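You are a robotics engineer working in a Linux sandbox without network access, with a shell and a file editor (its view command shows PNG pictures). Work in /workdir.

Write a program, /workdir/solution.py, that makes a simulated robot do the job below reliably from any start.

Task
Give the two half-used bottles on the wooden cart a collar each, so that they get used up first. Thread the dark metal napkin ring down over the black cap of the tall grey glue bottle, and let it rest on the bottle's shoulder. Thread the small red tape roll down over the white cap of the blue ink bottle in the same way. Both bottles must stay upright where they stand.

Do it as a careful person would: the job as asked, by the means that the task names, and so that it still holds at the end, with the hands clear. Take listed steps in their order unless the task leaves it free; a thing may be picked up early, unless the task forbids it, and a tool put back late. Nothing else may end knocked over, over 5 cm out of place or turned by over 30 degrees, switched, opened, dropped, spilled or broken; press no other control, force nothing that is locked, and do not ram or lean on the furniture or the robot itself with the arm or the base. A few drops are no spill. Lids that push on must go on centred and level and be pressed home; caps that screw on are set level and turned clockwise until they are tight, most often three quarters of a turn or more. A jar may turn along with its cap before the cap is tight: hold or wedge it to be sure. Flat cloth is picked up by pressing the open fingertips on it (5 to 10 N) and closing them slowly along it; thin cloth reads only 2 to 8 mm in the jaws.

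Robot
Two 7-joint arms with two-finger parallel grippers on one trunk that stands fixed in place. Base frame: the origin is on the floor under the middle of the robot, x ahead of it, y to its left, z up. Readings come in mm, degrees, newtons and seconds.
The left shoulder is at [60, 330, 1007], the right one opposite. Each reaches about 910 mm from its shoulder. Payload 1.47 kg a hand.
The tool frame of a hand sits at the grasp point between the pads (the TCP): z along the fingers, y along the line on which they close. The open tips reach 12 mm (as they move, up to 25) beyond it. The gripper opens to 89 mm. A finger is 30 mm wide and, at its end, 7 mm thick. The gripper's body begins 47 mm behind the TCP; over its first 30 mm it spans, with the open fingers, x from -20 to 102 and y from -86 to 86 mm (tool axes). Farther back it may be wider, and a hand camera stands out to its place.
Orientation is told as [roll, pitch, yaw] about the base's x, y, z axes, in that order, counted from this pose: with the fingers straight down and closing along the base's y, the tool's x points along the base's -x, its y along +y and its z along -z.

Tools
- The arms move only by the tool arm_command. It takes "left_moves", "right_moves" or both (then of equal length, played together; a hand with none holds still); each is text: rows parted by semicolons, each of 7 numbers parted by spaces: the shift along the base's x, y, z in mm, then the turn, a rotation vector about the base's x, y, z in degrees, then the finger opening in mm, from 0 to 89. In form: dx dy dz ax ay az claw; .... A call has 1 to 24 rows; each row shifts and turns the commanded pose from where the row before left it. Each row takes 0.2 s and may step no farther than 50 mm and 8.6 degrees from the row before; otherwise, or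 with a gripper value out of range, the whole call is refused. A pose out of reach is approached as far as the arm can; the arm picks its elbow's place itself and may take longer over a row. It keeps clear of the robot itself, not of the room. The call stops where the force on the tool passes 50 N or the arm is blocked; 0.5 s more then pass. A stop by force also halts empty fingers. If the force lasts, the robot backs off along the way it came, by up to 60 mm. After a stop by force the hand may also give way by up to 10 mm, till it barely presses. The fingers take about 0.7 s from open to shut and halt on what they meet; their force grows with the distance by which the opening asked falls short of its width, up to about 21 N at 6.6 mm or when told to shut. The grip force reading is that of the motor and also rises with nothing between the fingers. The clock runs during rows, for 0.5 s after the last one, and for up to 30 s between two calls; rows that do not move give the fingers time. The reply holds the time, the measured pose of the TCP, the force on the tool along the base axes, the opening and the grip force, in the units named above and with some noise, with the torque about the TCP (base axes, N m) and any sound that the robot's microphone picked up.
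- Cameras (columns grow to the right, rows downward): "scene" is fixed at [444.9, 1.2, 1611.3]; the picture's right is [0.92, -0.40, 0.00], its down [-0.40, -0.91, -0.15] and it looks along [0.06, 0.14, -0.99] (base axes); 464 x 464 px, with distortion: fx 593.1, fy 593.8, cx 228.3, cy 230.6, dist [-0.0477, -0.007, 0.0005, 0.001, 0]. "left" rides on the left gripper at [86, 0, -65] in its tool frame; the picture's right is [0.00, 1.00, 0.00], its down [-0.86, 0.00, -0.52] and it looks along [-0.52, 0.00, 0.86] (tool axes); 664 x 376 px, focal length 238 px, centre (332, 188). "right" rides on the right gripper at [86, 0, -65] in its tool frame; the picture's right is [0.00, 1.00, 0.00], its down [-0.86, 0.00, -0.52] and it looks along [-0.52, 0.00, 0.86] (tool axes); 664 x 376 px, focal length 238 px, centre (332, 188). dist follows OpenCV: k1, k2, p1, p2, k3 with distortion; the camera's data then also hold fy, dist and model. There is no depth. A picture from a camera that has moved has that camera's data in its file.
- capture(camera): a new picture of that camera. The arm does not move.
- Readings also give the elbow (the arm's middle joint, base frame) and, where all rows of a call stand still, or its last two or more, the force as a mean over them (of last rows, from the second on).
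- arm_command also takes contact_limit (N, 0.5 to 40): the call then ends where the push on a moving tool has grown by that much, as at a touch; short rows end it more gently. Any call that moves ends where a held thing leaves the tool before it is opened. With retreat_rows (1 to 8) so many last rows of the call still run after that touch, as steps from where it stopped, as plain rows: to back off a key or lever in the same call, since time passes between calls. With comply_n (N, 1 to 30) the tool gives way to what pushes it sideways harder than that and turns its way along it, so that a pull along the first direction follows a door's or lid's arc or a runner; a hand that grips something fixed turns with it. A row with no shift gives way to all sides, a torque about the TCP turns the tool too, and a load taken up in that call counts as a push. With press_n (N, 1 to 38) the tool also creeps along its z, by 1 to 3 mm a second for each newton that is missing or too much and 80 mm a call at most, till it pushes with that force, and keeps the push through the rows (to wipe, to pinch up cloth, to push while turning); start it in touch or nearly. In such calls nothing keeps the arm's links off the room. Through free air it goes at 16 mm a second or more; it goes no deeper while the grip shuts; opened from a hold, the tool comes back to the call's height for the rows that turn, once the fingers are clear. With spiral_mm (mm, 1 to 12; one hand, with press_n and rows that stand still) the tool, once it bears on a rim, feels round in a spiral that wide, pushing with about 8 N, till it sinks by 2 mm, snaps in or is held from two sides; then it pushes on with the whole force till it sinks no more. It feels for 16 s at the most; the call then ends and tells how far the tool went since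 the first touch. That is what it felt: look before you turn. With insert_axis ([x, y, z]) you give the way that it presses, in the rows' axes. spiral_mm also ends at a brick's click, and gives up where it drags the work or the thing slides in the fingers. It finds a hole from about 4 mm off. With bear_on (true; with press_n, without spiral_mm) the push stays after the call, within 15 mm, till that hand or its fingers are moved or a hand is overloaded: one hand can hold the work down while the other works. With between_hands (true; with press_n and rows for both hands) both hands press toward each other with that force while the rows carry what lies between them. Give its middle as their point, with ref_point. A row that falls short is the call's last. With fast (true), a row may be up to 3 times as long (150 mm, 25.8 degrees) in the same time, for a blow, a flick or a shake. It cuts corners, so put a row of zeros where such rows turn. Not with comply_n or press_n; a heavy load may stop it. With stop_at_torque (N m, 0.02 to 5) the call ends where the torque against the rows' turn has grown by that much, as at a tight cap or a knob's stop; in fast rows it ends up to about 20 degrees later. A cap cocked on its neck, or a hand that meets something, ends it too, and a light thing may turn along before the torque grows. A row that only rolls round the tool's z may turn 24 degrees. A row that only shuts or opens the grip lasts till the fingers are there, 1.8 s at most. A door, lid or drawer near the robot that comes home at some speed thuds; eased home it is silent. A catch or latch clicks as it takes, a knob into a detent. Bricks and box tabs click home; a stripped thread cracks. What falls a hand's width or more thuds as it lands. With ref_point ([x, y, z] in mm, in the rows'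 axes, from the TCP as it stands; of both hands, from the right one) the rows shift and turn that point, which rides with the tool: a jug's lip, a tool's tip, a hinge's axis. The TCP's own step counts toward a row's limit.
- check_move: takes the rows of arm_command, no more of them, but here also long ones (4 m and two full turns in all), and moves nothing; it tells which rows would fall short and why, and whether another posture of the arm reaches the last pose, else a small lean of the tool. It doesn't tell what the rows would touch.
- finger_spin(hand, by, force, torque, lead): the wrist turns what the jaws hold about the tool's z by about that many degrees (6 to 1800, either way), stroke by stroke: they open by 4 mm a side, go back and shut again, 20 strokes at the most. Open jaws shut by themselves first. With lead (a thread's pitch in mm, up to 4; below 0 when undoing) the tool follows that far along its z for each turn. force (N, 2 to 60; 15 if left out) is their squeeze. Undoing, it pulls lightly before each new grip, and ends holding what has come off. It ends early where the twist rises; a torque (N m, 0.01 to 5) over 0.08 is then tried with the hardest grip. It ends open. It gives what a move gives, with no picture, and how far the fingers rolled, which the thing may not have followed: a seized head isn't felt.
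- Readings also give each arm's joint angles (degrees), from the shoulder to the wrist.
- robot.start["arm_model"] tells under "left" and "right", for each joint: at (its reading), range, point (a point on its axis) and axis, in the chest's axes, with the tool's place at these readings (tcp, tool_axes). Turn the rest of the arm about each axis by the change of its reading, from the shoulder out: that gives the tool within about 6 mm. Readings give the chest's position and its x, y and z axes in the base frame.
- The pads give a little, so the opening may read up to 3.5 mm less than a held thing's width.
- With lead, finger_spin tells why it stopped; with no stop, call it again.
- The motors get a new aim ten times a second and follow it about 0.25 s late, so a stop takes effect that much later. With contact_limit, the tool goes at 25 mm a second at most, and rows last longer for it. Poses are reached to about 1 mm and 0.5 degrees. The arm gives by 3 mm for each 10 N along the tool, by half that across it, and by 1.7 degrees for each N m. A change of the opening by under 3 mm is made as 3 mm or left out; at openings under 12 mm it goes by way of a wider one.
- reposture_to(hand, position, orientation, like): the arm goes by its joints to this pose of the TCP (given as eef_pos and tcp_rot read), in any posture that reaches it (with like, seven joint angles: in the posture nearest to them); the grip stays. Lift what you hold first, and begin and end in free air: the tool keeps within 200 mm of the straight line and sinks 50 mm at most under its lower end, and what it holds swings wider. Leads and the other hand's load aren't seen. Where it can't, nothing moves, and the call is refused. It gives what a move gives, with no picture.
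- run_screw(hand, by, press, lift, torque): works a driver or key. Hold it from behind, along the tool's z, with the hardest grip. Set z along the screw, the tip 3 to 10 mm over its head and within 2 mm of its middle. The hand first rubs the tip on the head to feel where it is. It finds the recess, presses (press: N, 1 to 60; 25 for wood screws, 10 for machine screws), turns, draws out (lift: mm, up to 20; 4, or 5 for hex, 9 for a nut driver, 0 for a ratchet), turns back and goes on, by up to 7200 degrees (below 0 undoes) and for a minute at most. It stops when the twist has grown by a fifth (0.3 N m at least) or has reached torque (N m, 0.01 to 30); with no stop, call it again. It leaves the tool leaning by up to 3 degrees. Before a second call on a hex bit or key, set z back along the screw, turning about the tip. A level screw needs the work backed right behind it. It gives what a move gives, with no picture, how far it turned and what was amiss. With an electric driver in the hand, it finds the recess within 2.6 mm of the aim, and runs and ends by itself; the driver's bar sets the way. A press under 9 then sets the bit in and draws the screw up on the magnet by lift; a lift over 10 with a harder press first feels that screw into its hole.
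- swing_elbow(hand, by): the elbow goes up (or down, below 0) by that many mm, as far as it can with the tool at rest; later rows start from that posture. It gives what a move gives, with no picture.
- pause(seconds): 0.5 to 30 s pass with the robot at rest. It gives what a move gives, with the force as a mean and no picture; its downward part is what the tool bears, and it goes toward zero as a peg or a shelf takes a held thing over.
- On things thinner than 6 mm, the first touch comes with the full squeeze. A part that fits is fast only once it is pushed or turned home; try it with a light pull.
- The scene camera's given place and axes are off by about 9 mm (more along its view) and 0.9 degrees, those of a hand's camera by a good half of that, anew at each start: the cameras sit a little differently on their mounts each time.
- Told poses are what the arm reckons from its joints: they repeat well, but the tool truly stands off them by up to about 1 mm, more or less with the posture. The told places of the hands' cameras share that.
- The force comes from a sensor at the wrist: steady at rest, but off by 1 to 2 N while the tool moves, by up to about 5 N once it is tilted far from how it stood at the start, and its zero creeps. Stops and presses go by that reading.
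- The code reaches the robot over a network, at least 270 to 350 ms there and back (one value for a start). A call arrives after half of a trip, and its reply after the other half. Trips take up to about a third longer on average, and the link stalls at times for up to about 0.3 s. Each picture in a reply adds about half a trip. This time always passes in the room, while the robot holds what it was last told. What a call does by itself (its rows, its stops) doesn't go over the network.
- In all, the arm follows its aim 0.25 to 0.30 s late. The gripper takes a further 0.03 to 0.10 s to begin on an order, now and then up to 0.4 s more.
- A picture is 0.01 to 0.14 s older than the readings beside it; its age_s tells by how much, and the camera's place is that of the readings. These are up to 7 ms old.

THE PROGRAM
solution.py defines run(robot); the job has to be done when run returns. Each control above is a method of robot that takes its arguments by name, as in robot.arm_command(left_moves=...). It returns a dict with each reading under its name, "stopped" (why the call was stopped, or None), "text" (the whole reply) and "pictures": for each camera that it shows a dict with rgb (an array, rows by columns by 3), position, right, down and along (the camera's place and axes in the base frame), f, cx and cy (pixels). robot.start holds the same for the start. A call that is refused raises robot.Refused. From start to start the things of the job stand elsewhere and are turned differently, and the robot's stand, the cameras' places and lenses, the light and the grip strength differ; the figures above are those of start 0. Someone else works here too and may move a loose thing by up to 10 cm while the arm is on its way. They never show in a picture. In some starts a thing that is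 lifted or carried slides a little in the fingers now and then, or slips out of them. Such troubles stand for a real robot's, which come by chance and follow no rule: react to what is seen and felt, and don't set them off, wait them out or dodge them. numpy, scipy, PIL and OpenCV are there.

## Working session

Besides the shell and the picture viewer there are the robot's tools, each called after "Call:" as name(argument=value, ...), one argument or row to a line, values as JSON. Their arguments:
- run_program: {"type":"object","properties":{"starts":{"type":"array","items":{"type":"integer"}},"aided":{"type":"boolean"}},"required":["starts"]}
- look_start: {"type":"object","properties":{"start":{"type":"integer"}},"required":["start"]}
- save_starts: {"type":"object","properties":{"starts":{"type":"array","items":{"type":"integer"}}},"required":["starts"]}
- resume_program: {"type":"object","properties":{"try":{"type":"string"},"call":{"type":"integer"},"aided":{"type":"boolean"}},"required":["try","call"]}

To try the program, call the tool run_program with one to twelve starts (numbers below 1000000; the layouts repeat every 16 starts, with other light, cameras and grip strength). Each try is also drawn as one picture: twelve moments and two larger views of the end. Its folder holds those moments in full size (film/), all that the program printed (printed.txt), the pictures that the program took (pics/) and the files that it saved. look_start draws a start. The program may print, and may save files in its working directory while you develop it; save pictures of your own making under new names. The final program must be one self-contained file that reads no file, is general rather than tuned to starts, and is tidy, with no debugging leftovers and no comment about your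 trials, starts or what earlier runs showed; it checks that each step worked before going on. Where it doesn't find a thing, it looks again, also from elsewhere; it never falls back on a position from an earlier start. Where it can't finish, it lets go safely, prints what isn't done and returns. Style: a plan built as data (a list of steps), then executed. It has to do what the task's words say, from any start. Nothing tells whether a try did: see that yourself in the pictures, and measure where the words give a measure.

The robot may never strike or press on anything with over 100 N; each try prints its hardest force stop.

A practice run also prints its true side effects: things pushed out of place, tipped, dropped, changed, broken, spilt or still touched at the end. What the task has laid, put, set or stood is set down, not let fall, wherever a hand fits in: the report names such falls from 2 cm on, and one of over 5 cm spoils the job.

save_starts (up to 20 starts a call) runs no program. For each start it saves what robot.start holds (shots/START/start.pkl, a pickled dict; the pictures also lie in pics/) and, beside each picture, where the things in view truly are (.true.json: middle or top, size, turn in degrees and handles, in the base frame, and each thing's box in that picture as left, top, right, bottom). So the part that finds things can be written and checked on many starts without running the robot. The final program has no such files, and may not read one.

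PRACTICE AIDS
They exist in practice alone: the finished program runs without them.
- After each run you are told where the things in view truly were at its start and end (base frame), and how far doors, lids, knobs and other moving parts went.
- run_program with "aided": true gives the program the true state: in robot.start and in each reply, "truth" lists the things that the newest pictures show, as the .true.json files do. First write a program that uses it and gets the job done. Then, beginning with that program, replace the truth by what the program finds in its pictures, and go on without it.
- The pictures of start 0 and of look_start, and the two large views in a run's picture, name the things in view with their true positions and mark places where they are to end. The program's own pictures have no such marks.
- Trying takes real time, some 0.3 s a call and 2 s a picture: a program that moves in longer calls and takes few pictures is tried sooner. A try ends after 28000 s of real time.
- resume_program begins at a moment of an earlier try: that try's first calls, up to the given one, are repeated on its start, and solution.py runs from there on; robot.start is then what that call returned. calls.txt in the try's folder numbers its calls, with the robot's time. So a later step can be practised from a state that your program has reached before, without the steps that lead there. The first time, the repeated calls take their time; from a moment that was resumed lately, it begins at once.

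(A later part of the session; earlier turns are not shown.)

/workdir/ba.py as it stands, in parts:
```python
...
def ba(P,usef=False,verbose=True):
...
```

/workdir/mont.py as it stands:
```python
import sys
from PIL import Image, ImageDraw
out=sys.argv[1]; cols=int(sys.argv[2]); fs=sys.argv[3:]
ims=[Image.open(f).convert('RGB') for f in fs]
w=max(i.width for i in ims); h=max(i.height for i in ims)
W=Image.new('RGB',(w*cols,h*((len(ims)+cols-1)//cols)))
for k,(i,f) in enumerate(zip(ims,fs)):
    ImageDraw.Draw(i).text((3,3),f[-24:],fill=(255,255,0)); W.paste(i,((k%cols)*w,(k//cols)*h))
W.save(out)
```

Call:
run_program(
  starts=[1,3,5,6,9,10,13,15],
  aided=true,
)

```text
start 1: the program ran to its end; ended at 45 s after 27 calls; force stops 0; side effects: none; picture: runs/006_start1/film.png
truly, at the start (base frame, mm): napkin ring middle [734.0, -104.0, 739.0], turned 120.0 degrees; glue bottle middle [669.0, 71.0, 792.0], turned -85.0 degrees; paper tape roll middle [703.0, 147.0, 737.0], turned -160.0 degrees; ink bottle middle [651.0, -88.0, 777.0], turned -175.0 degrees; flat gift bag middle [674.0, -372.0, 754.0], turned -84.0 degrees; flat gift bag middle [670.0, -372.0, 747.0], turned -95.0 degrees; flat gift bag middle [671.0, -367.0, 740.0], turned -92.0 degrees; flat gift bag middle [672.0, -371.0, 733.0], turned -84.0 degrees; envelope middle [702.0, -283.0, 661.0], turned -178.0 degrees; magazine middle [706.0, -281.0, 658.0], turned 178.0 degrees; magazine middle [701.0, -277.0, 653.0], turned -177.0 degrees; booklet middle [707.0, -282.0, 647.0], turned -178.0 degrees
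truly, at the end (base frame, mm): napkin ring middle [734.0, -104.0, 739.0], turned 120.0 degrees; glue bottle middle [669.0, 71.0, 792.0], turned -85.0 degrees; paper tape roll middle [703.0, 147.0, 737.0], turned -160.0 degrees; ink bottle middle [651.0, -88.0, 777.0], turned -175.0 degrees; flat gift bag middle [674.0, -372.0, 754.0], turned -84.0 degrees; flat gift bag middle [670.0, -372.0, 747.0], turned -95.0 degrees; flat gift bag middle [671.0, -367.0, 740.0], turned -92.0 degrees; flat gift bag middle [672.0, -371.0, 733.0], turned -84.0 degrees
truly, parts that move: cart pull out tray slides from 0 (shut) to 260 (open) mm: 0 at the start, 0 to 0 on the way, 0 at the end
, -0.3, -0.4] 88.7 [73.3, -56.2, -45.7, 129.1, -36.8, 95.4, -140.6]
go left [ 560  140 1010] -> [559.7, 139.9, 1009.6] [0.0, 0.1, -0.1] None [] 3.7 [-0.1, 0.2, 0.1] 88.7 [37.1, 11.8, -18.1, 96.0, 3.8, 72.9, -161.9]
go left [ 580  -30 1000] -> [579.9, -30.3, 1000.2] [-0.1, -10.2, -14.8] None [] 6.4 [0.6, -0.3, 0.0] 88.7 [45.5, 24.2, -12.3, 82.8, 1.9, 63.9, -160.8]
go left [ 610  -10 1000] -> [610.1, -9.8, 1000.6] [0.0, 0.2, 75.0] None [] 10.5 [0.0, 0.2, 0.4] 88.7 [45.2, 39.9, -24.4, 57.7, 15.6, 85.2, -80.4]
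go left [ 560  100 1000] -> [560.4, 100.4, 999.1] [-0.2, -0.2, -0.3] None [] 14.1 [0.4, -0.4, 0.3] 88.7 [37.4, 14.8, -14.8, 93.6, 4.1, 71.9, -158.5]
go left [ 640. -104.  895.] -> [639.6, -103.9, 895.0] [0.3, -14.8, 0.3] None [] 16.6 [0.1, -0.6, 0.1] 59.8 [48.3, 48.8, -15.4, 62.2, 2.3, 58.6, -141.5]
go left [640.  71. 895.] -> [640.5, 70.9, 894.4] [-0.2, -15.1, 0.0] None [] 19.4 [0.2, -0.4, 0.3] 59.8 [40.7, 27.5, -17.5, 98.2, 2.5, 41.7, -155.7]
go left [ 560  100 1000] -> [559.3, 99.7, 999.0] [0.3, -0.2, -0.1] None [] 21.8 [0.1, 0.3, -0.5] 88.7 [38.5, 14.9, -15.7, 93.5, 3.9, 72.1, -158.0]
go left [ 380  330 1050] -> [381.0, 330.2, 1051.5] [0.0, 0.1, -0.1] None [] 24.9 [0.0, 0.0, 0.1] 88.7 [30.7, -34.3, -23.1, 131.2, -12.8, 81.3, -166.8]
go right [ 560  -80 1010] -> [559.8, -79.5, 1010.4] [0.0, 0.0, -0.1] None [] 27.5 [0.0, -0.6, 0.4] 88.7 [153.7, -34.5, -107.7, 87.6, -33.0, 82.1, -132.3]
go right [ 580   90 1000] -> [576.9, 58.9, 1001.7] [0.1, -8.0, 12.7] None [] 30.1 [-0.5, 0.1, -0.1] 88.7 [175.6, -60.5, -91.3, 69.2, -68.2, 94.1, -126.7]
go right [ 610   70 1000] -> [576.5, 59.1, 1001.8] [0.6, -8.1, 11.6] None [] 31.8 [0.1, -0.3, 0.0] 88.7 [175.2, -60.5, -91.2, 69.7, -68.0, 93.7, -125.5]
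go right [ 560 -100 1000] -> [560.2, -99.3, 999.1] [-0.3, -0.2, 0.1] None [] 35.0 [-0.3, 0.3, -0.2] 88.7 [147.1, -58.5, -82.8, 88.8, -58.8, 96.9, -120.3]
go right [640. 147. 895.] -> [608.4, 48.3, 935.9] [0.2, -9.0, -0.1] None [] 37.9 [-0.4, -0.5, 0.1] 59.8 [174.9, -70.0, -89.5, 70.5, -79.3, 93.2, -114.0]
go right [631. -88. 895.] -> [630.8, -87.9, 894.7] [-0.1, -15.0, -0.3] None [] 40.4 [0.2, 0.0, -0.2] 59.8 [147.7, -71.8, -87.8, 96.5, -85.4, 83.8, -114.4]
go right [ 560 -100 1000] -> [560.8, -99.5, 1000.5] [0.2, -0.4, 0.0] None [] 42.6 [-0.3, -0.4, -0.4] 88.7 [148.1, -65.1, -77.1, 88.4, -65.1, 102.1, -117.9]
go right [ 380 -330 1050] -> [379.3, -329.8, 1050.5] [-0.2, -0.1, 0.1] None [] 45.0 [-0.2, -0.3, 0.1] 88.7 [99.2, -79.8, -44.9, 125.5, -51.9, 117.9, -121.4]
done

start 3: the program ran to its end; ended at 51 s after 27 calls; force stops 0; side effects: none; picture: runs/006_start3/film.png
truly, at the start (base frame, mm): napkin ring middle [664.0, -109.0, 739.0], turned 9.0 degrees; glue bottle middle [723.0, 48.0, 792.0], turned -49.0 degrees; paper tape roll middle [717.0, 186.0, 737.0], turned -168.0 degrees; ink bottle middle [723.0, -163.0, 777.0], turned -98.0 degrees
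truly, at the end (base frame, mm): napkin ring middle [664.0, -109.0, 739.0], turned 9.0 degrees; glue bottle middle [723.0, 48.0, 792.0], turned -49.0 degrees; paper tape roll middle [717.0, 186.0, 737.0], turned -168.0 degrees; ink bottle middle [723.0, -163.0, 777.0], turned -98.0 degrees; flat gift bag middle [674.0, -372.0, 754.0], turned -84.0 degrees; flat gift bag middle [670.0, -371.0, 747.0], turned -95.0 degrees; flat gift bag middle [672.0, -367.0, 740.0], turned -92.0 degrees; flat gift bag middle [672.0, -371.0, 733.0], turned -84.0 degrees
truly, parts that move: cart pull out tray slides from 0 (shut) to 260 (open) mm: 0 at the start, 0 to 0 on the way, 0 at the end
.0, 0.0] None [] 2.4 [0.0, 0.2, 0.0] 88.9 [53.9, -42.8, -37.8, 130.4, -24.7, 86.2, -154.0]
go left [ 560  140 1010] -> [560.0, 139.1, 1010.0] [0.0, 0.0, 0.0] None [] 4.1 [0.1, 0.1, 0.3] 88.9 [72.2, 20.3, -60.8, 95.3, 18.2, 75.3, -171.8]
go left [ 580  -30 1000] -> [580.2, -29.5, 999.6] [0.0, -10.0, -14.8] None [] 6.5 [-0.2, 0.2, 0.7] 88.9 [72.8, 32.8, -51.0, 81.7, 24.4, 67.6, -173.6]
go left [ 610  -10 1000] -> [610.2, -9.7, 999.6] [0.0, -0.2, 74.7] None [] 10.5 [0.1, 0.3, 0.1] 88.9 [59.1, 49.1, -56.8, 55.7, 39.1, 91.6, -90.0]
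go left [ 560  100 1000] -> [559.9, 99.7, 1000.0] [0.1, 0.2, 0.1] None [] 14.1 [0.2, 0.1, 0.3] 88.9 [71.8, 24.3, -58.0, 92.0, 21.1, 75.8, -169.2]
go left [ 640. -109.  895.] -> [639.7, -108.7, 894.7] [-0.3, -14.8, -0.3] None [] 16.6 [-0.2, 1.1, 0.5] 60.1 [63.7, 56.9, -46.2, 60.3, 32.2, 62.9, -154.5]
go left [640.  48. 895.] -> [640.1, 47.9, 895.3] [0.0, -15.2, 0.2] None [] 19.2 [0.2, 0.6, 0.5] 60.1 [66.5, 38.5, -48.6, 93.9, 28.6, 47.3, -169.1]
go left [ 560  100 1000] -> [560.2, 99.2, 999.4] [0.2, -0.1, -0.1] None [] 21.4 [-0.6, -0.1, -0.5] 88.9 [70.0, 22.8, -54.9, 92.5, 19.0, 74.7, -168.0]
go left [ 380  330 1050] -> [380.6, 330.9, 1050.7] [0.2, 0.0, 0.0] None [] 24.5 [-0.2, 0.0, -0.1] 88.9 [60.1, -46.3, -41.0, 129.9, -28.5, 88.7, -150.1]
go right [ 560  -80 1010] -> [559.3, -81.9, 1009.5] [0.0, 0.0, 0.0] None [] 27.8 [-0.2, 0.0, -0.2] 88.9 [64.2, 21.5, -46.4, 89.3, 15.8, 76.1, -164.0]
go right [ 580   90 1000] -> [580.5, 90.7, 999.6] [0.1, -10.0, 15.0] None [] 30.4 [-0.1, 0.0, -0.1] 88.9 [64.7, 38.4, -39.2, 67.8, 21.1, 71.7, -166.1]
go right [ 610   70 1000] -> [608.7, 69.2, 999.5] [0.1, 0.1, -74.8] None [] 34.5 [0.3, -0.1, -0.2] 88.9 [44.5, 58.5, -36.3, 26.2, 30.8, 99.4, -76.1]
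go right [ 560 -100 1000] -> [560.7, -99.3, 1001.1] [0.3, 0.0, -0.3] None [] 38.0 [0.1, 0.1, 0.0] 88.9 [54.2, 17.3, -34.6, 92.8, 10.4, 73.0, -162.0]
go right [640. 186. 895.] -> [632.4, 159.7, 903.6] [-0.5, -13.7, 0.0] None [] 40.5 [-0.1, -0.3, -0.1] 60.1 [47.7, 71.4, -25.6, 19.7, 15.0, 80.5, -139.8]
go right [ 640. -163.  895.] -> [639.3, -161.6, 895.1] [0.2, -15.0, 0.1] None [] 44.9 [0.1, -0.1, -0.1] 60.1 [44.1, 22.9, -29.5, 107.4, 10.8, 38.4, -169.7]
go right [ 560 -100 1000] -> [560.5, -100.4, 998.6] [-0.1, 0.1, 0.0] None [] 48.0 [-0.1, 0.1, 0.0] 88.9 [47.7, 16.3, -26.8, 93.0, 7.6, 72.6, -160.5]
go right [ 380 -330 1050] -> [380.7, -329.5, 1051.6] [-0.1, 0.1, 0.0] None [] 51.1 [0.1, -0.2, -0.1] 88.9 [40.9, -37.2, -29.9, 130.9, -17.7, 82.9, -161.5]
done

start 5: the program ran to its end; ended at 41 s after 27 calls; force stops 0; side effects: none; picture: runs/006_start5/film.png
truly, at the start (base frame, mm): napkin ring middle [746.0, -139.0, 739.0], turned -118.0 degrees; glue bottle middle [701.0, 70.0, 792.0], turned 75.0 degrees; paper tape roll middle [708.0, -38.0, 737.0], turned -3.0 degrees; ink bottle middle [561.0, 124.0, 777.0], turned 54.0 degrees
truly, at the end (base frame, mm): napkin ring middle [746.0, -139.0, 739.0], turned -118.0 degrees; glue bottle middle [701.0, 70.0, 792.0], turned 75.0 degrees; paper tape roll middle [708.0, -38.0, 737.0], turned -3.0 degrees; ink bottle middle [561.0, 124.0, 777.0], turned 54.0 degrees; flat gift bag middle [624.0, -422.0, 754.0], turned -84.0 degrees; flat gift bag middle [620.0, -422.0, 747.0], turned -95.0 degrees; flat gift bag middle [621.0, -417.0, 740.0], turned -92.0 degrees; flat gift bag middle [622.0, -421.0, 733.0], turned -84.0 degrees
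truly, parts that move: cart pull out tray slides from 0 (shut) to 260 (open) mm: 0 at the start, 0 to 0 on the way, 0 at the end
 0.0] None [] 2.2 [-0.1, -0.1, 0.1] 88.8 [-38.6, -37.0, 28.6, 131.5, 16.7, 82.2, 162.6]
go left [ 560  140 1010] -> [560.3, 140.2, 1009.4] [0.0, 0.0, 0.0] None [] 4.2 [0.0, 0.2, 0.2] 88.8 [36.3, 11.8, -17.4, 95.9, 3.7, 72.8, -161.8]
go left [ 580  -30 1000] -> [579.3, -30.1, 1000.3] [-0.1, -10.0, -15.0] None [] 6.7 [0.2, 0.0, 0.2] 88.8 [45.0, 24.1, -11.8, 82.7, 1.7, 64.1, -161.0]
go left [ 610  -10 1000] -> [610.7, -9.7, 1000.4] [0.0, 0.0, 75.0] None [] 10.7 [0.0, -0.1, 0.2] 88.8 [44.9, 40.1, -24.1, 57.2, 15.3, 85.5, -80.2]
go left [ 560  100 1000] -> [559.1, 100.6, 999.9] [-0.2, -0.1, -0.2] None [] 14.0 [-0.4, 0.0, 0.2] 88.8 [37.2, 14.7, -14.5, 93.6, 4.0, 72.0, -158.2]
go left [ 640. -139.  895.] -> [640.7, -138.6, 894.5] [0.3, -14.8, 0.3] None [] 16.5 [0.6, -0.2, -0.6] 60.0 [47.0, 56.9, -11.9, 47.2, -0.1, 65.5, -138.2]
go left [640.  70. 895.] -> [640.4, 69.9, 896.2] [0.1, -15.1, -0.2] None [] 19.2 [0.1, -0.2, 0.2] 60.0 [40.5, 27.4, -17.1, 97.9, 1.7, 42.1, -155.2]
go left [ 560  100 1000] -> [559.5, 99.6, 999.6] [-0.1, -0.3, 0.1] None [] 21.1 [0.0, 0.2, 0.2] 88.8 [37.8, 14.7, -15.0, 93.7, 3.9, 71.8, -157.8]
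go left [ 380  330 1050] -> [381.4, 329.8, 1050.7] [0.0, 0.2, 0.1] None [] 24.2 [-0.1, 0.1, 0.1] 88.8 [30.2, -34.1, -22.7, 131.2, -12.6, 81.1, -166.8]
go right [ 560  -80 1010] -> [560.9, -80.0, 1010.0] [0.0, 0.0, 0.0] None [] 26.9 [-0.1, -0.1, 0.1] 88.8 [-97.6, -52.1, 89.0, 85.3, 52.2, 93.6, 175.4]
go right [ 580   90 1000] -> [580.0, 90.0, 999.8] [0.0, -10.2, 14.9] None [] 29.3 [-0.2, -0.4, 0.2] 88.8 [-102.7, -77.3, 69.8, 64.2, 87.6, 103.3, 175.5]
go right [ 610   70 1000] -> [579.9, 90.2, 999.6] [0.0, -10.2, 14.9] None [] 30.9 [-0.2, -0.1, 0.2] 88.8 [-102.6, -77.4, 69.9, 64.3, 87.6, 103.2, 175.5]
go right [ 560 -100 1000] -> [558.9, -99.3, 1000.3] [0.2, 0.0, 0.5] None [] 33.2 [-0.1, 0.2, 0.0] 88.8 [-102.5, -75.9, 67.3, 87.6, 75.9, 112.6, 163.8]
go right [640. -38. 895.] -> [641.2, -38.6, 895.3] [0.1, -14.8, -0.3] None [] 35.1 [-0.1, -0.3, 0.4] 60.0 [-101.5, -90.1, 73.9, 87.5, 93.1, 91.4, 171.7]
go right [541. 124. 895.] -> [618.0, -2.3, 894.2] [-0.3, -14.7, 0.2] None [] 36.8 [0.0, -0.5, 0.1] 60.0 [-97.3, -90.2, 74.0, 87.5, 91.8, 91.3, 175.4]
go right [ 560 -100 1000] -> [560.0, -99.3, 999.6] [0.3, -0.4, 0.1] None [] 39.0 [-0.1, 0.2, -0.1] 88.8 [-102.4, -76.0, 67.3, 87.9, 76.2, 112.2, 164.1]
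go right [ 380 -330 1050] -> [379.6, -330.7, 1050.7] [0.3, -0.1, -0.3] None [] 41.3 [-0.3, -0.3, 0.3] 88.8 [-94.0, -74.6, 46.2, 126.2, 49.2, 112.7, 125.5]
done

start 6: the program ran to its end; ended at 50 s after 27 calls; force stops 0; side effects: none; picture: runs/006_start6/film.png
truly, at the start (base frame, mm): napkin ring middle [680.0, 42.0, 739.0], turned -146.0 degrees; glue bottle middle [607.0, -4.0, 792.0], turned 103.0 degrees; paper tape roll middle [621.0, 234.0, 737.0], turned -59.0 degrees; ink bottle middle [743.0, -35.0, 777.0], turned 29.0 degrees; flat gift bag middle [624.0, -322.0, 754.0], turned -84.0 degrees; flat gift bag middle [620.0, -322.0, 747.0], turned -95.0 degrees; flat gift bag middle [621.0, -317.0, 740.0], turned -92.0 degrees; flat gift bag middle [622.0, -321.0, 733.0], turned -84.0 degrees; card box lid middle [835.0, -145.0, 911.0], turned -90.0 degrees; gift card middle [835.0, -190.0, 930.0], turned -100.0 degrees; envelope middle [652.0, -233.0, 661.0], turned -178.0 degrees; magazine middle [651.0, -227.0, 653.0], turned -177.0 degrees; booklet middle [657.0, -232.0, 647.0], turned -178.0 degrees; card box middle [835.0, -145.0, 828.0], turned -90.0 degrees
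truly, at the end (base frame, mm): napkin ring middle [680.0, 42.0, 739.0], turned -146.0 degrees; glue bottle middle [607.0, -4.0, 792.0], turned 103.0 degrees; paper tape roll middle [621.0, 234.0, 737.0], turned -59.0 degrees; ink bottle middle [743.0, -35.0, 777.0], turned 29.0 degrees; flat gift bag middle [624.0, -322.0, 754.0], turned -84.0 degrees; flat gift bag middle [620.0, -322.0, 747.0], turned -95.0 degrees; flat gift bag middle [621.0, -317.0, 740.0], turned -92.0 degrees; flat gift bag middle [622.0, -321.0, 733.0], turned -84.0 degrees
truly, parts that move: cart pull out tray slides from 0 (shut) to 260 (open) mm: 0 at the start, 0 to 0 on the way, 0 at the end
050.5] [0.0, 0.0, 0.0] None [] 2.6 [0.0, 0.0, 0.0] 88.8 [44.8, -38.9, -32.5, 131.0, -19.8, 83.6, -159.2]
go left [ 560  140 1010] -> [559.9, 140.8, 1009.7] [0.0, 0.1, 0.0] None [] 4.7 [0.1, -0.5, -0.3] 88.8 [36.0, 11.8, -17.0, 95.9, 3.6, 73.0, -161.8]
go left [ 580  -30 1000] -> [579.2, -30.8, 999.7] [-0.2, -10.0, -15.0] None [] 7.2 [0.1, 0.1, -0.3] 88.8 [42.4, 24.0, -8.4, 82.8, 0.1, 63.9, -160.0]
go left [ 610  -10 1000] -> [611.1, -9.4, 1000.5] [0.3, 0.0, 75.3] None [] 11.4 [0.0, 0.1, -0.4] 88.8 [42.8, 40.1, -20.6, 56.3, 13.2, 85.8, -79.0]
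go left [ 560  100 1000] -> [559.8, 98.5, 998.8] [-0.3, -0.1, -0.6] None [] 14.9 [0.4, 0.0, -0.6] 88.8 [36.9, 14.9, -14.0, 93.5, 4.1, 71.9, -158.5]
go left [640.  42. 895.] -> [640.5, 42.0, 895.8] [0.1, -15.1, 0.3] None [] 16.9 [0.3, -0.3, 0.0] 60.0 [41.6, 29.8, -16.0, 94.0, 0.8, 44.0, -151.6]
go left [587.  -4. 895.] -> [586.7, -3.2, 895.1] [0.2, -15.1, 0.1] None [] 19.0 [0.5, -0.3, -0.3] 60.0 [48.1, 25.7, -15.5, 100.1, -3.0, 42.8, -143.1]
go left [ 560  100 1000] -> [559.6, 98.9, 999.8] [-0.4, 0.0, -0.2] None [] 21.4 [0.5, -0.5, -0.3] 88.8 [37.3, 14.9, -14.6, 93.4, 4.2, 72.1, -158.3]
go left [ 380  330 1050] -> [379.8, 331.0, 1049.6] [-0.2, 0.2, 0.0] None [] 23.9 [0.2, -0.4, -0.2] 88.8 [30.9, -34.5, -23.5, 131.5, -13.0, 81.1, -166.6]
go right [ 560  -80 1010] -> [559.8, -81.5, 1009.6] [0.1, 0.0, -0.1] None [] 27.2 [0.2, -0.1, 0.0] 88.8 [53.3, 18.3, -32.3, 89.6, 10.1, 74.9, -160.1]
go right [ 580   90 1000] -> [579.4, 91.1, 999.9] [-0.3, -10.3, 15.0] None [] 29.9 [0.0, -0.2, 0.3] 88.8 [57.5, 35.1, -26.2, 68.8, 11.4, 69.7, -161.2]
go right [ 610   70 1000] -> [609.7, 68.9, 1000.0] [0.2, 0.1, -75.0] None [] 35.1 [0.1, -0.2, 0.3] 88.8 [43.4, 57.9, -31.3, 26.4, 26.5, 98.7, -75.1]
go right [ 560 -100 1000] -> [558.8, -99.1, 999.2] [-0.2, 0.3, 0.3] None [] 38.6 [-0.2, 0.2, 0.0] 88.8 [50.7, 16.6, -30.2, 92.9, 8.6, 73.1, -161.3]
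go right [601. 234. 895.] -> [596.8, 195.2, 907.3] [0.0, -13.6, -0.1] None [] 41.3 [-0.2, -0.2, 0.5] 60.0 [50.7, 71.6, -21.2, 18.1, 10.5, 81.7, -135.1]
go right [640. -35. 895.] -> [640.1, -36.0, 895.3] [0.1, -14.9, 0.0] None [] 44.9 [-0.2, -0.1, 0.3] 60.0 [47.5, 31.4, -22.9, 93.1, 6.7, 44.5, -155.2]
go right [ 560 -100 1000] -> [559.6, -99.6, 999.4] [0.3, 0.0, 0.1] None [] 47.2 [-0.2, 0.0, 0.4] 88.8 [43.8, 15.4, -22.2, 93.4, 6.3, 72.2, -159.7]
go right [ 380 -330 1050] -> [380.1, -330.1, 1050.2] [-0.2, 0.2, 0.0] None [] 50.3 [0.1, -0.3, 0.3] 88.8 [36.3, -35.9, -26.9, 131.3, -15.7, 82.1, -163.8]
done

start 9: the program ran to its end; ended at 48 s after 27 calls; force stops 0; side effects: none; picture: runs/006_start9/film.png
truly, at the start (base frame, mm): napkin ring middle [742.0, 38.0, 739.0], turned -15.0 degrees; glue bottle middle [755.0, 163.0, 792.0], turned 145.0 degrees; paper tape roll middle [610.0, 180.0, 737.0], turned 170.0 degrees; ink bottle middle [776.0, -177.0, 777.0], turned 179.0 degrees; flat gift bag middle [674.0, -372.0, 754.0], turned -84.0 degrees; flat gift bag middle [670.0, -372.0, 747.0], turned -95.0 degrees; flat gift bag middle [671.0, -367.0, 740.0], turned -92.0 degrees; flat gift bag middle [672.0, -371.0, 733.0], turned -84.0 degrees
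truly, at the end (base frame, mm): napkin ring middle [742.0, 38.0, 739.0], turned -15.0 degrees; glue bottle middle [755.0, 163.0, 792.0], turned 145.0 degrees; paper tape roll middle [610.0, 180.0, 737.0], turned 170.0 degrees; ink bottle middle [776.0, -177.0, 777.0], turned 179.0 degrees; flat gift bag middle [674.0, -372.0, 754.0], turned -84.0 degrees; flat gift bag middle [670.0, -372.0, 747.0], turned -95.0 degrees; flat gift bag middle [671.0, -367.0, 740.0], turned -92.0 degrees; flat gift bag middle [672.0, -371.0, 733.0], turned -84.0 degrees
truly, parts that move: cart pull out tray slides from 0 (shut) to 260 (open) mm: 0 at the start, 0 to 0 on the way, 0 at the end
one [] 2.5 [0.2, -0.2, 0.5] 88.7 [33.5, -35.2, -25.0, 131.6, -14.2, 81.2, -165.1]
go left [ 560  140 1010] -> [560.0, 140.1, 1009.2] [0.1, 0.0, 0.0] None [] 4.8 [-0.1, -0.4, 0.2] 88.7 [63.5, 16.3, -49.2, 95.7, 12.8, 73.9, -168.1]
go left [ 580  -30 1000] -> [579.7, -29.7, 999.4] [-0.1, -10.0, -14.9] None [] 7.1 [-0.2, -0.5, -0.3] 88.7 [66.3, 29.0, -40.7, 82.4, 17.4, 65.6, -169.9]
go left [ 610  -10 1000] -> [609.4, -10.1, 1001.9] [-0.2, -0.1, 74.9] None [] 11.0 [-0.4, -0.3, 0.1] 88.7 [56.8, 45.8, -49.2, 56.8, 32.8, 89.2, -87.6]
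go left [ 560  100 1000] -> [560.1, 99.4, 1000.0] [-0.1, 0.2, 0.0] None [] 14.2 [-0.2, -0.2, 0.1] 88.7 [63.7, 20.1, -46.7, 92.5, 15.2, 74.1, -165.5]
go left [640.  38. 895.] -> [640.5, 38.4, 894.2] [0.3, -15.1, -0.1] None [] 16.1 [0.1, -0.4, 0.1] 60.0 [62.1, 36.8, -41.9, 92.7, 22.3, 46.6, -164.7]
go left [640. 163. 895.] -> [640.6, 163.5, 896.1] [-0.2, -14.9, 0.3] None [] 18.2 [-0.2, -0.1, 0.3] 60.0 [49.4, 24.5, -35.8, 106.9, 15.2, 39.3, -172.5]
go left [ 560  100 1000] -> [559.1, 99.7, 1000.3] [0.2, -0.4, -0.1] None [] 20.2 [-0.1, -0.1, -0.4] 88.7 [54.2, 16.7, -34.1, 93.6, 9.3, 72.5, -161.6]
go left [ 380  330 1050] -> [380.8, 328.8, 1050.3] [-0.1, 0.4, -0.1] None [] 23.3 [0.0, -0.3, -0.1] 88.7 [46.5, -38.9, -33.7, 130.5, -20.3, 84.2, -158.7]
go right [ 560  -80 1010] -> [559.9, -79.4, 1009.5] [-0.1, 0.2, 0.0] None [] 25.7 [-0.3, 0.3, 0.1] 88.7 [42.4, 17.3, -18.9, 88.9, 5.7, 75.1, -157.1]
go right [ 580   90 1000] -> [579.4, 88.5, 1000.2] [-0.1, -10.2, 15.0] None [] 28.8 [-0.1, 0.0, -0.1] 88.7 [49.6, 33.0, -13.9, 69.5, 3.6, 68.9, -157.5]
go right [ 610   70 1000] -> [609.0, 70.8, 1000.1] [0.2, 0.0, -75.0] None [] 32.8 [0.1, 0.0, -0.2] 88.7 [40.5, 57.8, -19.1, 24.6, 16.2, 98.5, -72.5]
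go right [ 560 -100 1000] -> [560.2, -100.2, 1000.3] [-0.2, 0.2, 0.0] None [] 36.2 [0.3, 0.1, 0.0] 88.7 [33.4, 15.1, -10.1, 92.6, 2.7, 72.8, -157.1]
go right [590. 180. 895.] -> [590.4, 179.9, 895.9] [0.1, -15.2, -0.1] None [] 38.8 [-0.3, 0.2, 0.5] 60.0 [51.0, 53.0, -8.0, 53.5, -5.1, 63.3, -131.4]
go right [ 640. -177.  895.] -> [640.7, -178.5, 894.7] [0.2, -15.1, -0.1] None [] 42.1 [0.2, -0.4, -0.4] 60.0 [27.1, 20.0, -12.5, 108.7, 0.6, 37.1, -164.5]
go right [ 560 -100 1000] -> [559.0, -99.2, 1000.6] [-0.1, 0.0, 0.3] None [] 44.4 [0.0, 0.2, 0.0] 88.7 [31.7, 14.6, -7.8, 93.2, 2.0, 72.4, -156.8]
go right [ 380 -330 1050] -> [380.6, -329.4, 1049.8] [-0.2, 0.1, -0.1] None [] 47.4 [0.1, -0.1, 0.0] 88.7 [24.6, -33.0, -18.5, 131.6, -10.3, 80.4, -169.2]
done

start 10: the program ran to its end; ended at 51 s after 27 calls; force stops 0; side effects: none; picture: runs/006_start10/film.png
truly, at the start (base frame, mm): napkin ring middle [624.0, 14.0, 739.0], turned 9.0 degrees; glue bottle middle [520.0, 129.0, 792.0], turned 114.0 degrees; paper tape roll middle [590.0, 234.0, 737.0], turned 112.0 degrees; ink bottle middle [505.0, 15.0, 777.0], turned 130.0 degrees; gift card middle [785.0, -190.0, 930.0], turned -100.0 degrees; card box lid middle [785.0, -145.0, 911.0], turned -90.0 degrees; flat gift bag middle [574.0, -322.0, 754.0], turned -84.0 degrees; flat gift bag middle [570.0, -322.0, 747.0], turned -95.0 degrees; flat gift bag middle [571.0, -317.0, 740.0], turned -92.0 degrees; flat gift bag middle [572.0, -321.0, 733.0], turned -84.0 degrees; card box middle [785.0, -145.0, 828.0], turned -90.0 degrees; small keepsake box lid middle [820.0, 150.0, 945.0], turned -90.0 degrees; envelope middle [602.0, -233.0, 661.0], turned -178.0 degrees
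truly, at the end (base frame, mm): napkin ring middle [624.0, 14.0, 739.0], turned 9.0 degrees; glue bottle middle [520.0, 129.0, 792.0], turned 114.0 degrees; paper tape roll middle [590.0, 234.0, 737.0], turned 112.0 degrees; ink bottle middle [505.0, 15.0, 777.0], turned 130.0 degrees; flat gift bag middle [574.0, -322.0, 754.0], turned -84.0 degrees; flat gift bag middle [570.0, -322.0, 747.0], turned -95.0 degrees; flat gift bag middle [571.0, -317.0, 740.0], turned -92.0 degrees; flat gift bag middle [572.0, -321.0, 733.0], turned -84.0 degrees; gift card middle [785.0, -190.0, 930.0], turned -100.0 degrees
truly, parts that move: cart pull out tray slides from 0 (shut) to 260 (open) mm: 0 at the start, 0 to 0 on the way, 0 at the end
, 0.0] None [] 1.8 [-0.4, 0.2, -0.5] 88.8 [65.6, -50.2, -43.4, 129.8, -31.9, 90.9, -146.3]
go left [ 560  140 1010] -> [560.2, 140.1, 1009.4] [0.0, -0.1, 0.0] None [] 3.7 [0.2, 0.1, 0.4] 88.8 [36.7, 11.8, -17.7, 96.0, 3.7, 72.7, -161.8]
go left [ 580  -30 1000] -> [580.0, -30.2, 1000.5] [0.2, -9.8, -14.9] None [] 6.4 [-0.1, -0.1, 0.2] 88.8 [42.9, 24.4, -9.1, 82.0, 0.3, 64.7, -160.1]
go left [ 610  -10 1000] -> [609.9, -8.8, 1000.6] [-0.3, -0.2, 75.1] None [] 10.5 [-0.2, 0.0, -0.1] 88.8 [45.0, 39.4, -23.7, 58.4, 14.5, 84.6, -80.0]
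go left [ 560  100 1000] -> [559.5, 99.6, 998.8] [0.2, 0.0, -0.3] None [] 14.0 [-0.5, 0.1, -0.1] 88.8 [36.8, 15.0, -13.8, 93.3, 3.5, 72.2, -157.9]
go left [604.  14. 895.] -> [604.2, 14.2, 895.8] [-0.1, -14.7, 0.1] None [] 15.9 [-0.3, -0.4, 0.5] 60.0 [45.8, 26.6, -15.8, 98.5, -1.1, 43.2, -146.9]
go left [500. 129. 895.] -> [499.7, 129.0, 894.8] [-0.2, -14.9, 0.1] None [] 18.5 [0.2, 0.0, 0.3] 60.0 [45.3, 0.1, -19.0, 133.9, -11.7, 33.0, -144.5]
go left [ 560  100 1000] -> [560.2, 98.8, 1000.2] [0.2, -0.1, 0.0] None [] 20.6 [-0.3, 0.0, 0.2] 88.8 [43.4, 15.6, -21.4, 92.9, 5.6, 72.6, -159.0]
go left [ 380  330 1050] -> [381.2, 330.1, 1049.6] [0.3, -0.1, 0.1] None [] 23.8 [-0.4, -0.1, 0.1] 88.8 [34.7, -35.4, -25.8, 131.4, -15.1, 81.4, -164.4]
go right [ 560  -80 1010] -> [560.5, -80.6, 1010.1] [0.0, -0.2, 0.0] None [] 27.3 [-0.3, 0.0, -0.4] 88.8 [75.6, 28.7, -63.7, 88.4, 26.0, 78.9, -170.3]
go right [ 580   90 1000] -> [579.8, 89.6, 999.9] [0.1, -9.7, 14.9] None [] 29.8 [-0.2, -0.1, -0.1] 88.8 [70.8, 42.6, -51.5, 67.2, 30.6, 74.5, -170.4]
go right [ 610   70 1000] -> [608.1, 68.9, 999.4] [-0.1, 0.0, -74.6] None [] 34.1 [-0.3, 0.2, -0.5] 88.8 [45.0, 61.6, -48.5, 22.5, 42.4, 102.7, -77.4]
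go right [ 560 -100 1000] -> [559.7, -99.6, 1000.5] [0.3, 0.2, 0.2] None [] 38.4 [-0.2, 0.2, -0.2] 88.8 [71.5, 23.7, -57.5, 92.4, 20.8, 75.4, -169.4]
go right [570. 234. 895.] -> [568.9, 225.2, 898.1] [-0.1, -14.7, -0.2] None [] 41.9 [-0.5, 0.2, -0.6] 60.0 [58.2, 71.8, -39.0, 22.7, 26.2, 79.8, -134.7]
go right [485.  15. 895.] -> [486.3, 14.5, 894.6] [0.0, -15.1, -0.2] None [] 45.9 [0.1, 0.2, -0.3] 60.0 [103.1, 27.7, -66.1, 117.2, 23.0, 41.2, -153.7]
go right [ 560 -100 1000] -> [559.7, -99.8, 1000.5] [0.1, 0.1, 0.1] None [] 48.4 [0.0, 0.0, -0.3] 88.8 [75.0, 26.4, -63.0, 92.1, 24.1, 76.5, -171.4]
go right [ 380 -330 1050] -> [379.8, -329.7, 1049.1] [0.1, -0.3, 0.2] None [] 50.9 [-0.3, 0.1, -0.5] 88.8 [63.8, -49.2, -42.6, 130.2, -30.9, 90.0, -147.5]
done

start 13: the program ran to its end; ended at 47 s after 27 calls; force stops 0; side effects: none; picture: runs/006_start13/film.png
truly, at the start (base frame, mm): napkin ring middle [585.0, -160.0, 739.0], turned 78.0 degrees; glue bottle middle [661.0, -169.0, 792.0], turned 27.0 degrees; paper tape roll middle [572.0, -9.0, 737.0], turned 87.0 degrees; ink bottle middle [665.0, -6.0, 777.0], turned -111.0 degrees; flat gift bag middle [624.0, -372.0, 754.0], turned -84.0 degrees; flat gift bag middle [620.0, -372.0, 747.0], turned -95.0 degrees; flat gift bag middle [621.0, -367.0, 740.0], turned -92.0 degrees; gift card middle [835.0, -240.0, 930.0], turned -100.0 degrees; flat gift bag middle [622.0, -371.0, 733.0], turned -84.0 degrees; card box lid middle [835.0, -195.0, 911.0], turned -90.0 degrees; card box middle [835.0, -195.0, 828.0], turned -90.0 degrees; envelope middle [652.0, -283.0, 661.0], turned -178.0 degrees; magazine middle [656.0, -281.0, 658.0], turned 178.0 degrees; magazine middle [651.0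, -277.0, 653.0], turned -177.0 degrees; booklet middle [657.0, -282.0, 647.0], turned -178.0 degrees; paper bouquet middle [939.0, -210.0, 1087.0], turned -90.0 degrees
truly, at the end (base frame, mm): napkin ring middle [585.0, -160.0, 739.0], turned 78.0 degrees; glue bottle middle [661.0, -169.0, 792.0], turned 27.0 degrees; paper tape roll middle [572.0, -9.0, 737.0], turned 87.0 degrees; ink bottle middle [665.0, -6.0, 777.0], turned -111.0 degrees; flat gift bag middle [624.0, -372.0, 754.0], turned -84.0 degrees; flat gift bag middle [620.0, -372.0, 747.0], turned -95.0 degrees; flat gift bag middle [621.0, -367.0, 740.0], turned -92.0 degrees; flat gift bag middle [622.0, -371.0, 733.0], turned -84.0 degrees
truly, parts that move: cart pull out tray slides from 0 (shut) to 260 (open) mm: 0 at the start, 0 to 0 on the way, 0 at the end
0.1, -0.3] 89.0 [-114.4, 50.5, 136.7, 130.0, -32.1, 90.9, -146.0]
go left [ 560  140 1010] -> [560.3, 140.9, 1009.4] [0.0, 0.1, 0.0] None [] 3.8 [-0.2, 0.0, 0.3] 89.0 [30.1, 11.6, -10.5, 95.8, 2.2, 73.0, -160.9]
go left [ 580  -30 1000] -> [579.0, -30.4, 999.9] [0.1, -10.2, -14.9] None [] 6.4 [0.0, -0.4, 0.0] 89.0 [37.9, 23.7, -2.4, 82.9, -3.1, 63.9, -157.9]
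go left [ 610  -10 1000] -> [610.5, -10.2, 1000.4] [-0.2, -0.1, 75.1] None [] 10.4 [-0.2, -0.3, 0.2] 89.0 [40.5, 38.6, -15.5, 58.1, 9.4, 84.2, -77.5]
go left [ 560  100 1000] -> [560.6, 100.2, 999.5] [0.0, 0.0, -0.2] None [] 13.8 [-0.4, -0.3, 0.2] 89.0 [32.0, 14.9, -8.5, 93.1, 2.3, 72.3, -157.1]
go left [ 565. -160.  895.] -> [564.7, -161.3, 896.1] [0.2, -14.7, 0.1] None [] 16.4 [0.1, -0.3, 0.3] 60.2 [51.2, 43.9, -6.2, 68.7, -7.8, 57.9, -129.1]
go left [ 640. -169.  895.] -> [639.0, -166.2, 894.3] [-0.4, -15.2, -0.1] None [] 18.6 [0.1, 0.1, 0.5] 60.2 [44.8, 67.2, -4.7, 28.1, -5.9, 73.4, -135.7]
go left [ 560  100 1000] -> [561.5, 96.8, 999.4] [0.2, 0.0, 0.0] None [] 22.2 [-0.2, -0.3, 0.1] 89.0 [32.8, 15.4, -9.0, 92.3, 2.3, 72.6, -156.6]
go left [ 380  330 1050] -> [380.5, 330.5, 1050.9] [0.2, 0.0, 0.0] None [] 25.3 [0.0, -0.4, -0.2] 89.0 [25.4, -33.4, -19.2, 131.5, -10.8, 80.6, -169.0]
go right [ 560  -80 1010] -> [559.4, -79.6, 1009.8] [-0.1, 0.2, -0.1] None [] 28.0 [-0.1, -0.2, 0.1] 89.0 [-104.6, -29.1, 116.2, 88.0, 26.3, 79.6, -170.3]
go right [ 580   90 1000] -> [579.7, 89.5, 999.3] [0.1, -10.0, 15.1] None [] 30.4 [-0.2, 0.0, -0.4] 89.0 [-107.5, -43.6, 125.5, 67.7, 33.0, 74.6, -171.7]
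go right [ 610   70 1000] -> [609.2, 69.4, 1001.2] [0.3, 0.1, -75.0] None [] 34.8 [0.3, -0.1, -0.2] 89.0 [-134.9, -62.6, 125.9, 21.2, 47.8, 103.6, -77.4]
go right [ 560 -100 1000] -> [560.1, -100.4, 999.9] [0.0, 0.1, 0.1] None [] 38.3 [0.0, -0.4, 0.0] 89.0 [-105.6, -26.0, 117.9, 92.1, 23.6, 76.4, -171.1]
go right [552.  -9. 895.] -> [551.6, -8.7, 896.0] [0.4, -15.1, -0.2] None [] 40.2 [-0.2, 0.1, 0.0] 60.2 [-92.8, -31.9, 121.4, 108.5, 27.1, 43.3, -162.2]
go right [640.  -6. 895.] -> [640.1, -5.7, 894.4] [-0.3, -15.0, 0.1] None [] 42.4 [-0.4, -0.1, -0.2] 60.2 [-111.3, -44.3, 129.3, 86.8, 32.2, 51.8, -166.8]
go right [ 560 -100 1000] -> [560.8, -100.6, 1000.9] [0.0, 0.1, -0.1] None [] 44.7 [-0.3, -0.2, -0.1] 89.0 [-107.0, -25.0, 119.9, 92.0, 22.3, 76.1, -170.2]
go right [ 380 -330 1050] -> [380.1, -329.5, 1048.8] [0.2, 0.0, -0.1] None [] 47.1 [-0.2, -0.4, 0.0] 89.0 [-117.1, 48.4, 137.6, 130.1, -30.2, 89.6, -148.1]
done

start 15: the program ran to its end; ended at 41 s after 27 calls; force stops 0; side effects: none; picture: runs/006_start15/film.png
truly, at the start (base frame, mm): napkin ring middle [617.0, -159.0, 739.0], turned 145.0 degrees; glue bottle middle [629.0, -88.0, 792.0], turned 0.0 degrees; paper tape roll middle [643.0, -13.0, 737.0], turned 89.0 degrees; ink bottle middle [527.0, 25.0, 777.0], turned 3.0 degrees; flat gift bag middle [574.0, -372.0, 754.0], turned -84.0 degrees; flat gift bag middle [570.0, -372.0, 747.0], turned -95.0 degrees; flat gift bag middle [571.0, -367.0, 740.0], turned -92.0 degrees; flat gift bag middle [572.0, -371.0, 733.0], turned -84.0 degrees; gift card middle [785.0, -240.0, 930.0], turned -100.0 degrees; card box lid middle [785.0, -195.0, 911.0], turned -90.0 degrees; envelope middle [602.0, -283.0, 661.0], turned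 -178.0 degrees; magazine middle [601.0, -277.0, 653.0], turned -177.0 degrees; booklet middle [607.0, -282.0, 647.0], turned -178.0 degrees; card box middle [785.0, -195.0, 828.0], turned -90.0 degrees
truly, at the end (base frame, mm): napkin ring middle [617.0, -159.0, 739.0], turned 145.0 degrees; glue bottle middle [629.0, -88.0, 792.0], turned 0.0 degrees; paper tape roll middle [643.0, -13.0, 737.0], turned 89.0 degrees; ink bottle middle [527.0, 25.0, 777.0], turned 3.0 degrees; flat gift bag middle [574.0, -372.0, 754.0], turned -84.0 degrees; flat gift bag middle [570.0, -372.0, 747.0], turned -95.0 degrees; flat gift bag middle [571.0, -367.0, 740.0], turned -92.0 degrees; flat gift bag middle [572.0, -371.0, 733.0], turned -84.0 degrees; gift card middle [785.0, -240.0, 930.0], turned -100.0 degrees; card box lid middle [785.0, -195.0, 911.0], turned -90.0 degrees
truly, parts that move: cart pull out tray slides from 0 (shut) to 260 (open) mm: 0 at the start, 0 to 0 on the way, 0 at the end
 [-0.2, 0.3, 0.4] 88.9 [74.9, -57.4, -46.0, 128.8, -37.8, 96.7, -139.4]
go left [ 560  140 1010] -> [560.3, 140.3, 1009.9] [0.1, 0.1, -0.1] None [] 3.2 [0.0, -0.4, 0.0] 88.9 [50.9, 13.4, -34.1, 95.7, 7.8, 73.4, -164.7]
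go left [ 580  -30 1000] -> [579.2, -30.5, 999.4] [0.0, -10.2, -14.8] None [] 5.6 [0.1, 0.2, -0.1] 88.9 [56.9, 25.9, -27.2, 82.9, 9.2, 64.2, -165.0]
go left [ 610  -10 1000] -> [610.6, -10.3, 1001.1] [-0.1, 0.1, 74.8] None [] 9.5 [-0.1, 0.3, -0.2] 88.9 [52.3, 43.1, -39.1, 56.8, 25.7, 87.3, -84.8]
go left [ 560  100 1000] -> [559.9, 100.0, 1000.0] [-0.1, 0.0, -0.3] None [] 12.9 [0.2, 0.0, -0.1] 88.9 [52.7, 16.8, -32.7, 93.1, 9.5, 72.9, -162.0]
go left [ 597. -159.  895.] -> [596.4, -159.3, 895.1] [0.2, -14.9, 0.3] None [] 15.5 [-0.1, 0.4, 0.0] 60.1 [59.9, 52.3, -26.9, 59.0, 11.9, 61.5, -139.8]
go left [609. -88. 895.] -> [609.2, -87.4, 894.5] [-0.3, -14.8, 0.0] None [] 17.5 [0.0, 0.2, 0.2] 60.1 [60.1, 42.3, -29.3, 77.6, 12.7, 52.6, -147.2]
go left [ 560  100 1000] -> [560.8, 98.7, 1000.7] [0.1, -0.1, -0.2] None [] 20.6 [0.2, -0.1, 0.2] 88.9 [53.0, 17.1, -33.0, 92.7, 9.5, 73.0, -161.8]
go left [ 380  330 1050] -> [379.4, 329.1, 1048.6] [0.0, -0.5, -0.1] None [] 22.9 [0.0, -0.3, -0.3] 88.9 [44.8, -39.5, -32.4, 131.8, -20.2, 83.0, -159.0]
go right [ 560  -80 1010] -> [560.1, -80.0, 1010.3] [0.2, 0.0, 0.0] None [] 25.5 [-0.1, 0.2, -0.1] 88.9 [152.5, -36.3, -105.1, 87.5, -35.1, 83.0, -131.2]
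go right [ 580   90 1000] -> [576.6, 59.1, 1001.5] [0.1, -8.5, 12.3] None [] 27.9 [0.2, 0.0, 0.0] 88.9 [175.3, -60.6, -91.0, 70.0, -68.7, 93.9, -125.8]
go right [ 610   70 1000] -> [576.6, 59.1, 1001.4] [0.4, -8.1, 11.3] None [] 29.4 [0.0, 0.0, -0.2] 88.9 [175.4, -60.7, -91.1, 69.6, -68.4, 94.0, -125.1]
go right [ 560 -100 1000] -> [559.6, -101.0, 1000.0] [-0.1, -0.3, 0.1] None [] 31.7 [0.0, -0.3, 0.0] 88.9 [146.5, -58.8, -82.2, 89.3, -59.0, 97.0, -120.2]
go right [623. -13. 895.] -> [623.1, -12.0, 895.6] [0.0, -14.5, 0.1] None [] 33.6 [-0.1, 0.1, 0.2] 60.1 [160.7, -65.4, -96.3, 88.0, -78.6, 79.4, -112.0]
go right [507.  25. 895.] -> [507.0, 24.2, 895.1] [-0.1, -15.3, -0.2] None [] 35.8 [0.2, 0.2, 0.1] 60.1 [157.2, -60.8, -91.0, 106.9, -77.5, 79.3, -95.5]
go right [ 560 -100 1000] -> [559.9, -99.0, 999.8] [0.1, -0.3, -0.1] None [] 38.7 [0.1, 0.1, 0.2] 88.9 [146.9, -59.7, -81.7, 89.0, -59.8, 97.5, -119.6]
go right [ 380 -330 1050] -> [379.6, -330.3, 1050.4] [0.1, 0.1, 0.0] None [] 41.2 [0.1, 0.3, 0.1] 88.9 [94.3, -75.3, -46.3, 126.0, -49.2, 113.1, -125.1]
done
```

```bash
cd /workdir; cat > data.py <<'E'
import pickle,glob,os,numpy as np
from common_x import rot_of
NAMES=['napkin ring','glue bottle','paper tape roll','ink bottle']
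def runs(pat='006_*'): return sorted(glob.glob('runs/'+pat))
def load(run):
    L=pickle.load(open(run+'/log.pkl','rb')); T={}; V=[]; st=None
    for tag,c,r in L:
        for t in r.get('truth',[]): T.setdefault(t['name'],t)
        if tag in('state','start'): st=r
        elif c in('left','right'): V.append(dict(tag=tag,hand=c,pic=r['pictures'][c],state=st))
    return T,V,L[0][2]
E
cat > mkcal.py <<'E'
from data import *
import ba
from scipy.optimize import least_squares
out={}
for r in runs():
    T,V,_=load(r)
    for h in('left','right'):
        print(r,h,end=' '); out[r,h]=ba.ba([v['pic'] for v in V if v['hand']==h])[:6]
pickle.dump(out,open('cal.pkl','wb'))
E
python3 -c "
import numpy as np; np.set_printoptions(suppress=True,linewidth=200); exec(open('mkcal.py').read())" | cut -c1-110
cd runs; python3 ../mont.py ../m.png 3 $(for s in 1 3 6 10; do ls 006_start$s/pics/*_left.png | sed -n '2p;4p;5p'; done)
```

```text
runs/006_start1 left 5 570 [ 0.9   1.06 -0.53 -0.07  0.28 -0.17  0.  ] med 0.17625322255841117 0.6131759409032
runs/006_start1 right 5 1122 [4.09 0.95 7.06 0.02 0.37 0.09 0.  ] med 0.1946236359454262 0.5745197228402037 [0
runs/006_start10 left 5 459 [-1.39  3.68  9.09  0.23 -0.   -0.29  0.  ] med 0.4778773835100586 1.0436620002998
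runs/006_start10 right 5 217 [ 4.53  1.21  3.13 -0.47  0.39 -0.1   0.  ] med 0.1928283104309504 0.599719312163
runs/006_start13 left 5 552 [-0.91 -1.4   0.4  -0.25 -0.07  0.44  0.  ] med 0.18174074539641544 0.369499067544
runs/006_start13 right 5 413 [ 1.56 -0.6  -0.65 -0.25 -0.23 -0.03  0.  ] med 0.17257120751891522 0.28411027700
runs/006_start15 left 5 468 [  1.54   4.27 -14.2    0.64  -0.47  -0.3    0.  ] med 0.18211998147844993 0.60778
runs/006_start15 right 5 902 [-4.61 -2.46  1.18 -0.14  0.3   0.8   0.  ] med 0.3089908939478029 0.785870703273
runs/006_start3 left 5 417 [ 0.31  0.84  2.71 -0.56 -0.26  0.67  0.  ] med 0.21690590946137842 0.7409394650661
runs/006_start3 right 5 466 [ 3.67  2.09  1.32  0.42  0.25 -0.16  0.  ] med 0.21109902659472127 0.763617447731
runs/006_start5 left 5 238 [-3.2  -0.86 -9.85  0.41 -0.2   0.56  0.  ] med 0.18520488875023533 0.8065949073987
runs/006_start5 right 5 729 [ 0.57  2.05  0.53  0.51 -0.29  0.16  0.  ] med 0.16779265699039442 0.304220484801
runs/006_start6 left 5 437 [ 3.44  1.53  1.32  0.23 -0.58 -0.75  0.  ] med 0.21744014974512957 0.7450560619120
runs/006_start6 right 5 441 [ 1.89  5.07 -8.09 -0.99 -0.25  0.26  0.  ] med 0.2435006852327259 1.3033048760595
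runs/006_start9 left 5 567 [ 2.37  3.29 -2.41 -0.21  0.15 -0.19  0.  ] med 0.19631132992835842 0.5089795532801
runs/006_start9 right 5 349 [ 9.21  1.3   0.95 -0.06 -0.03  0.06  0.  ] med 0.20794642214767223 1.039106650018
```

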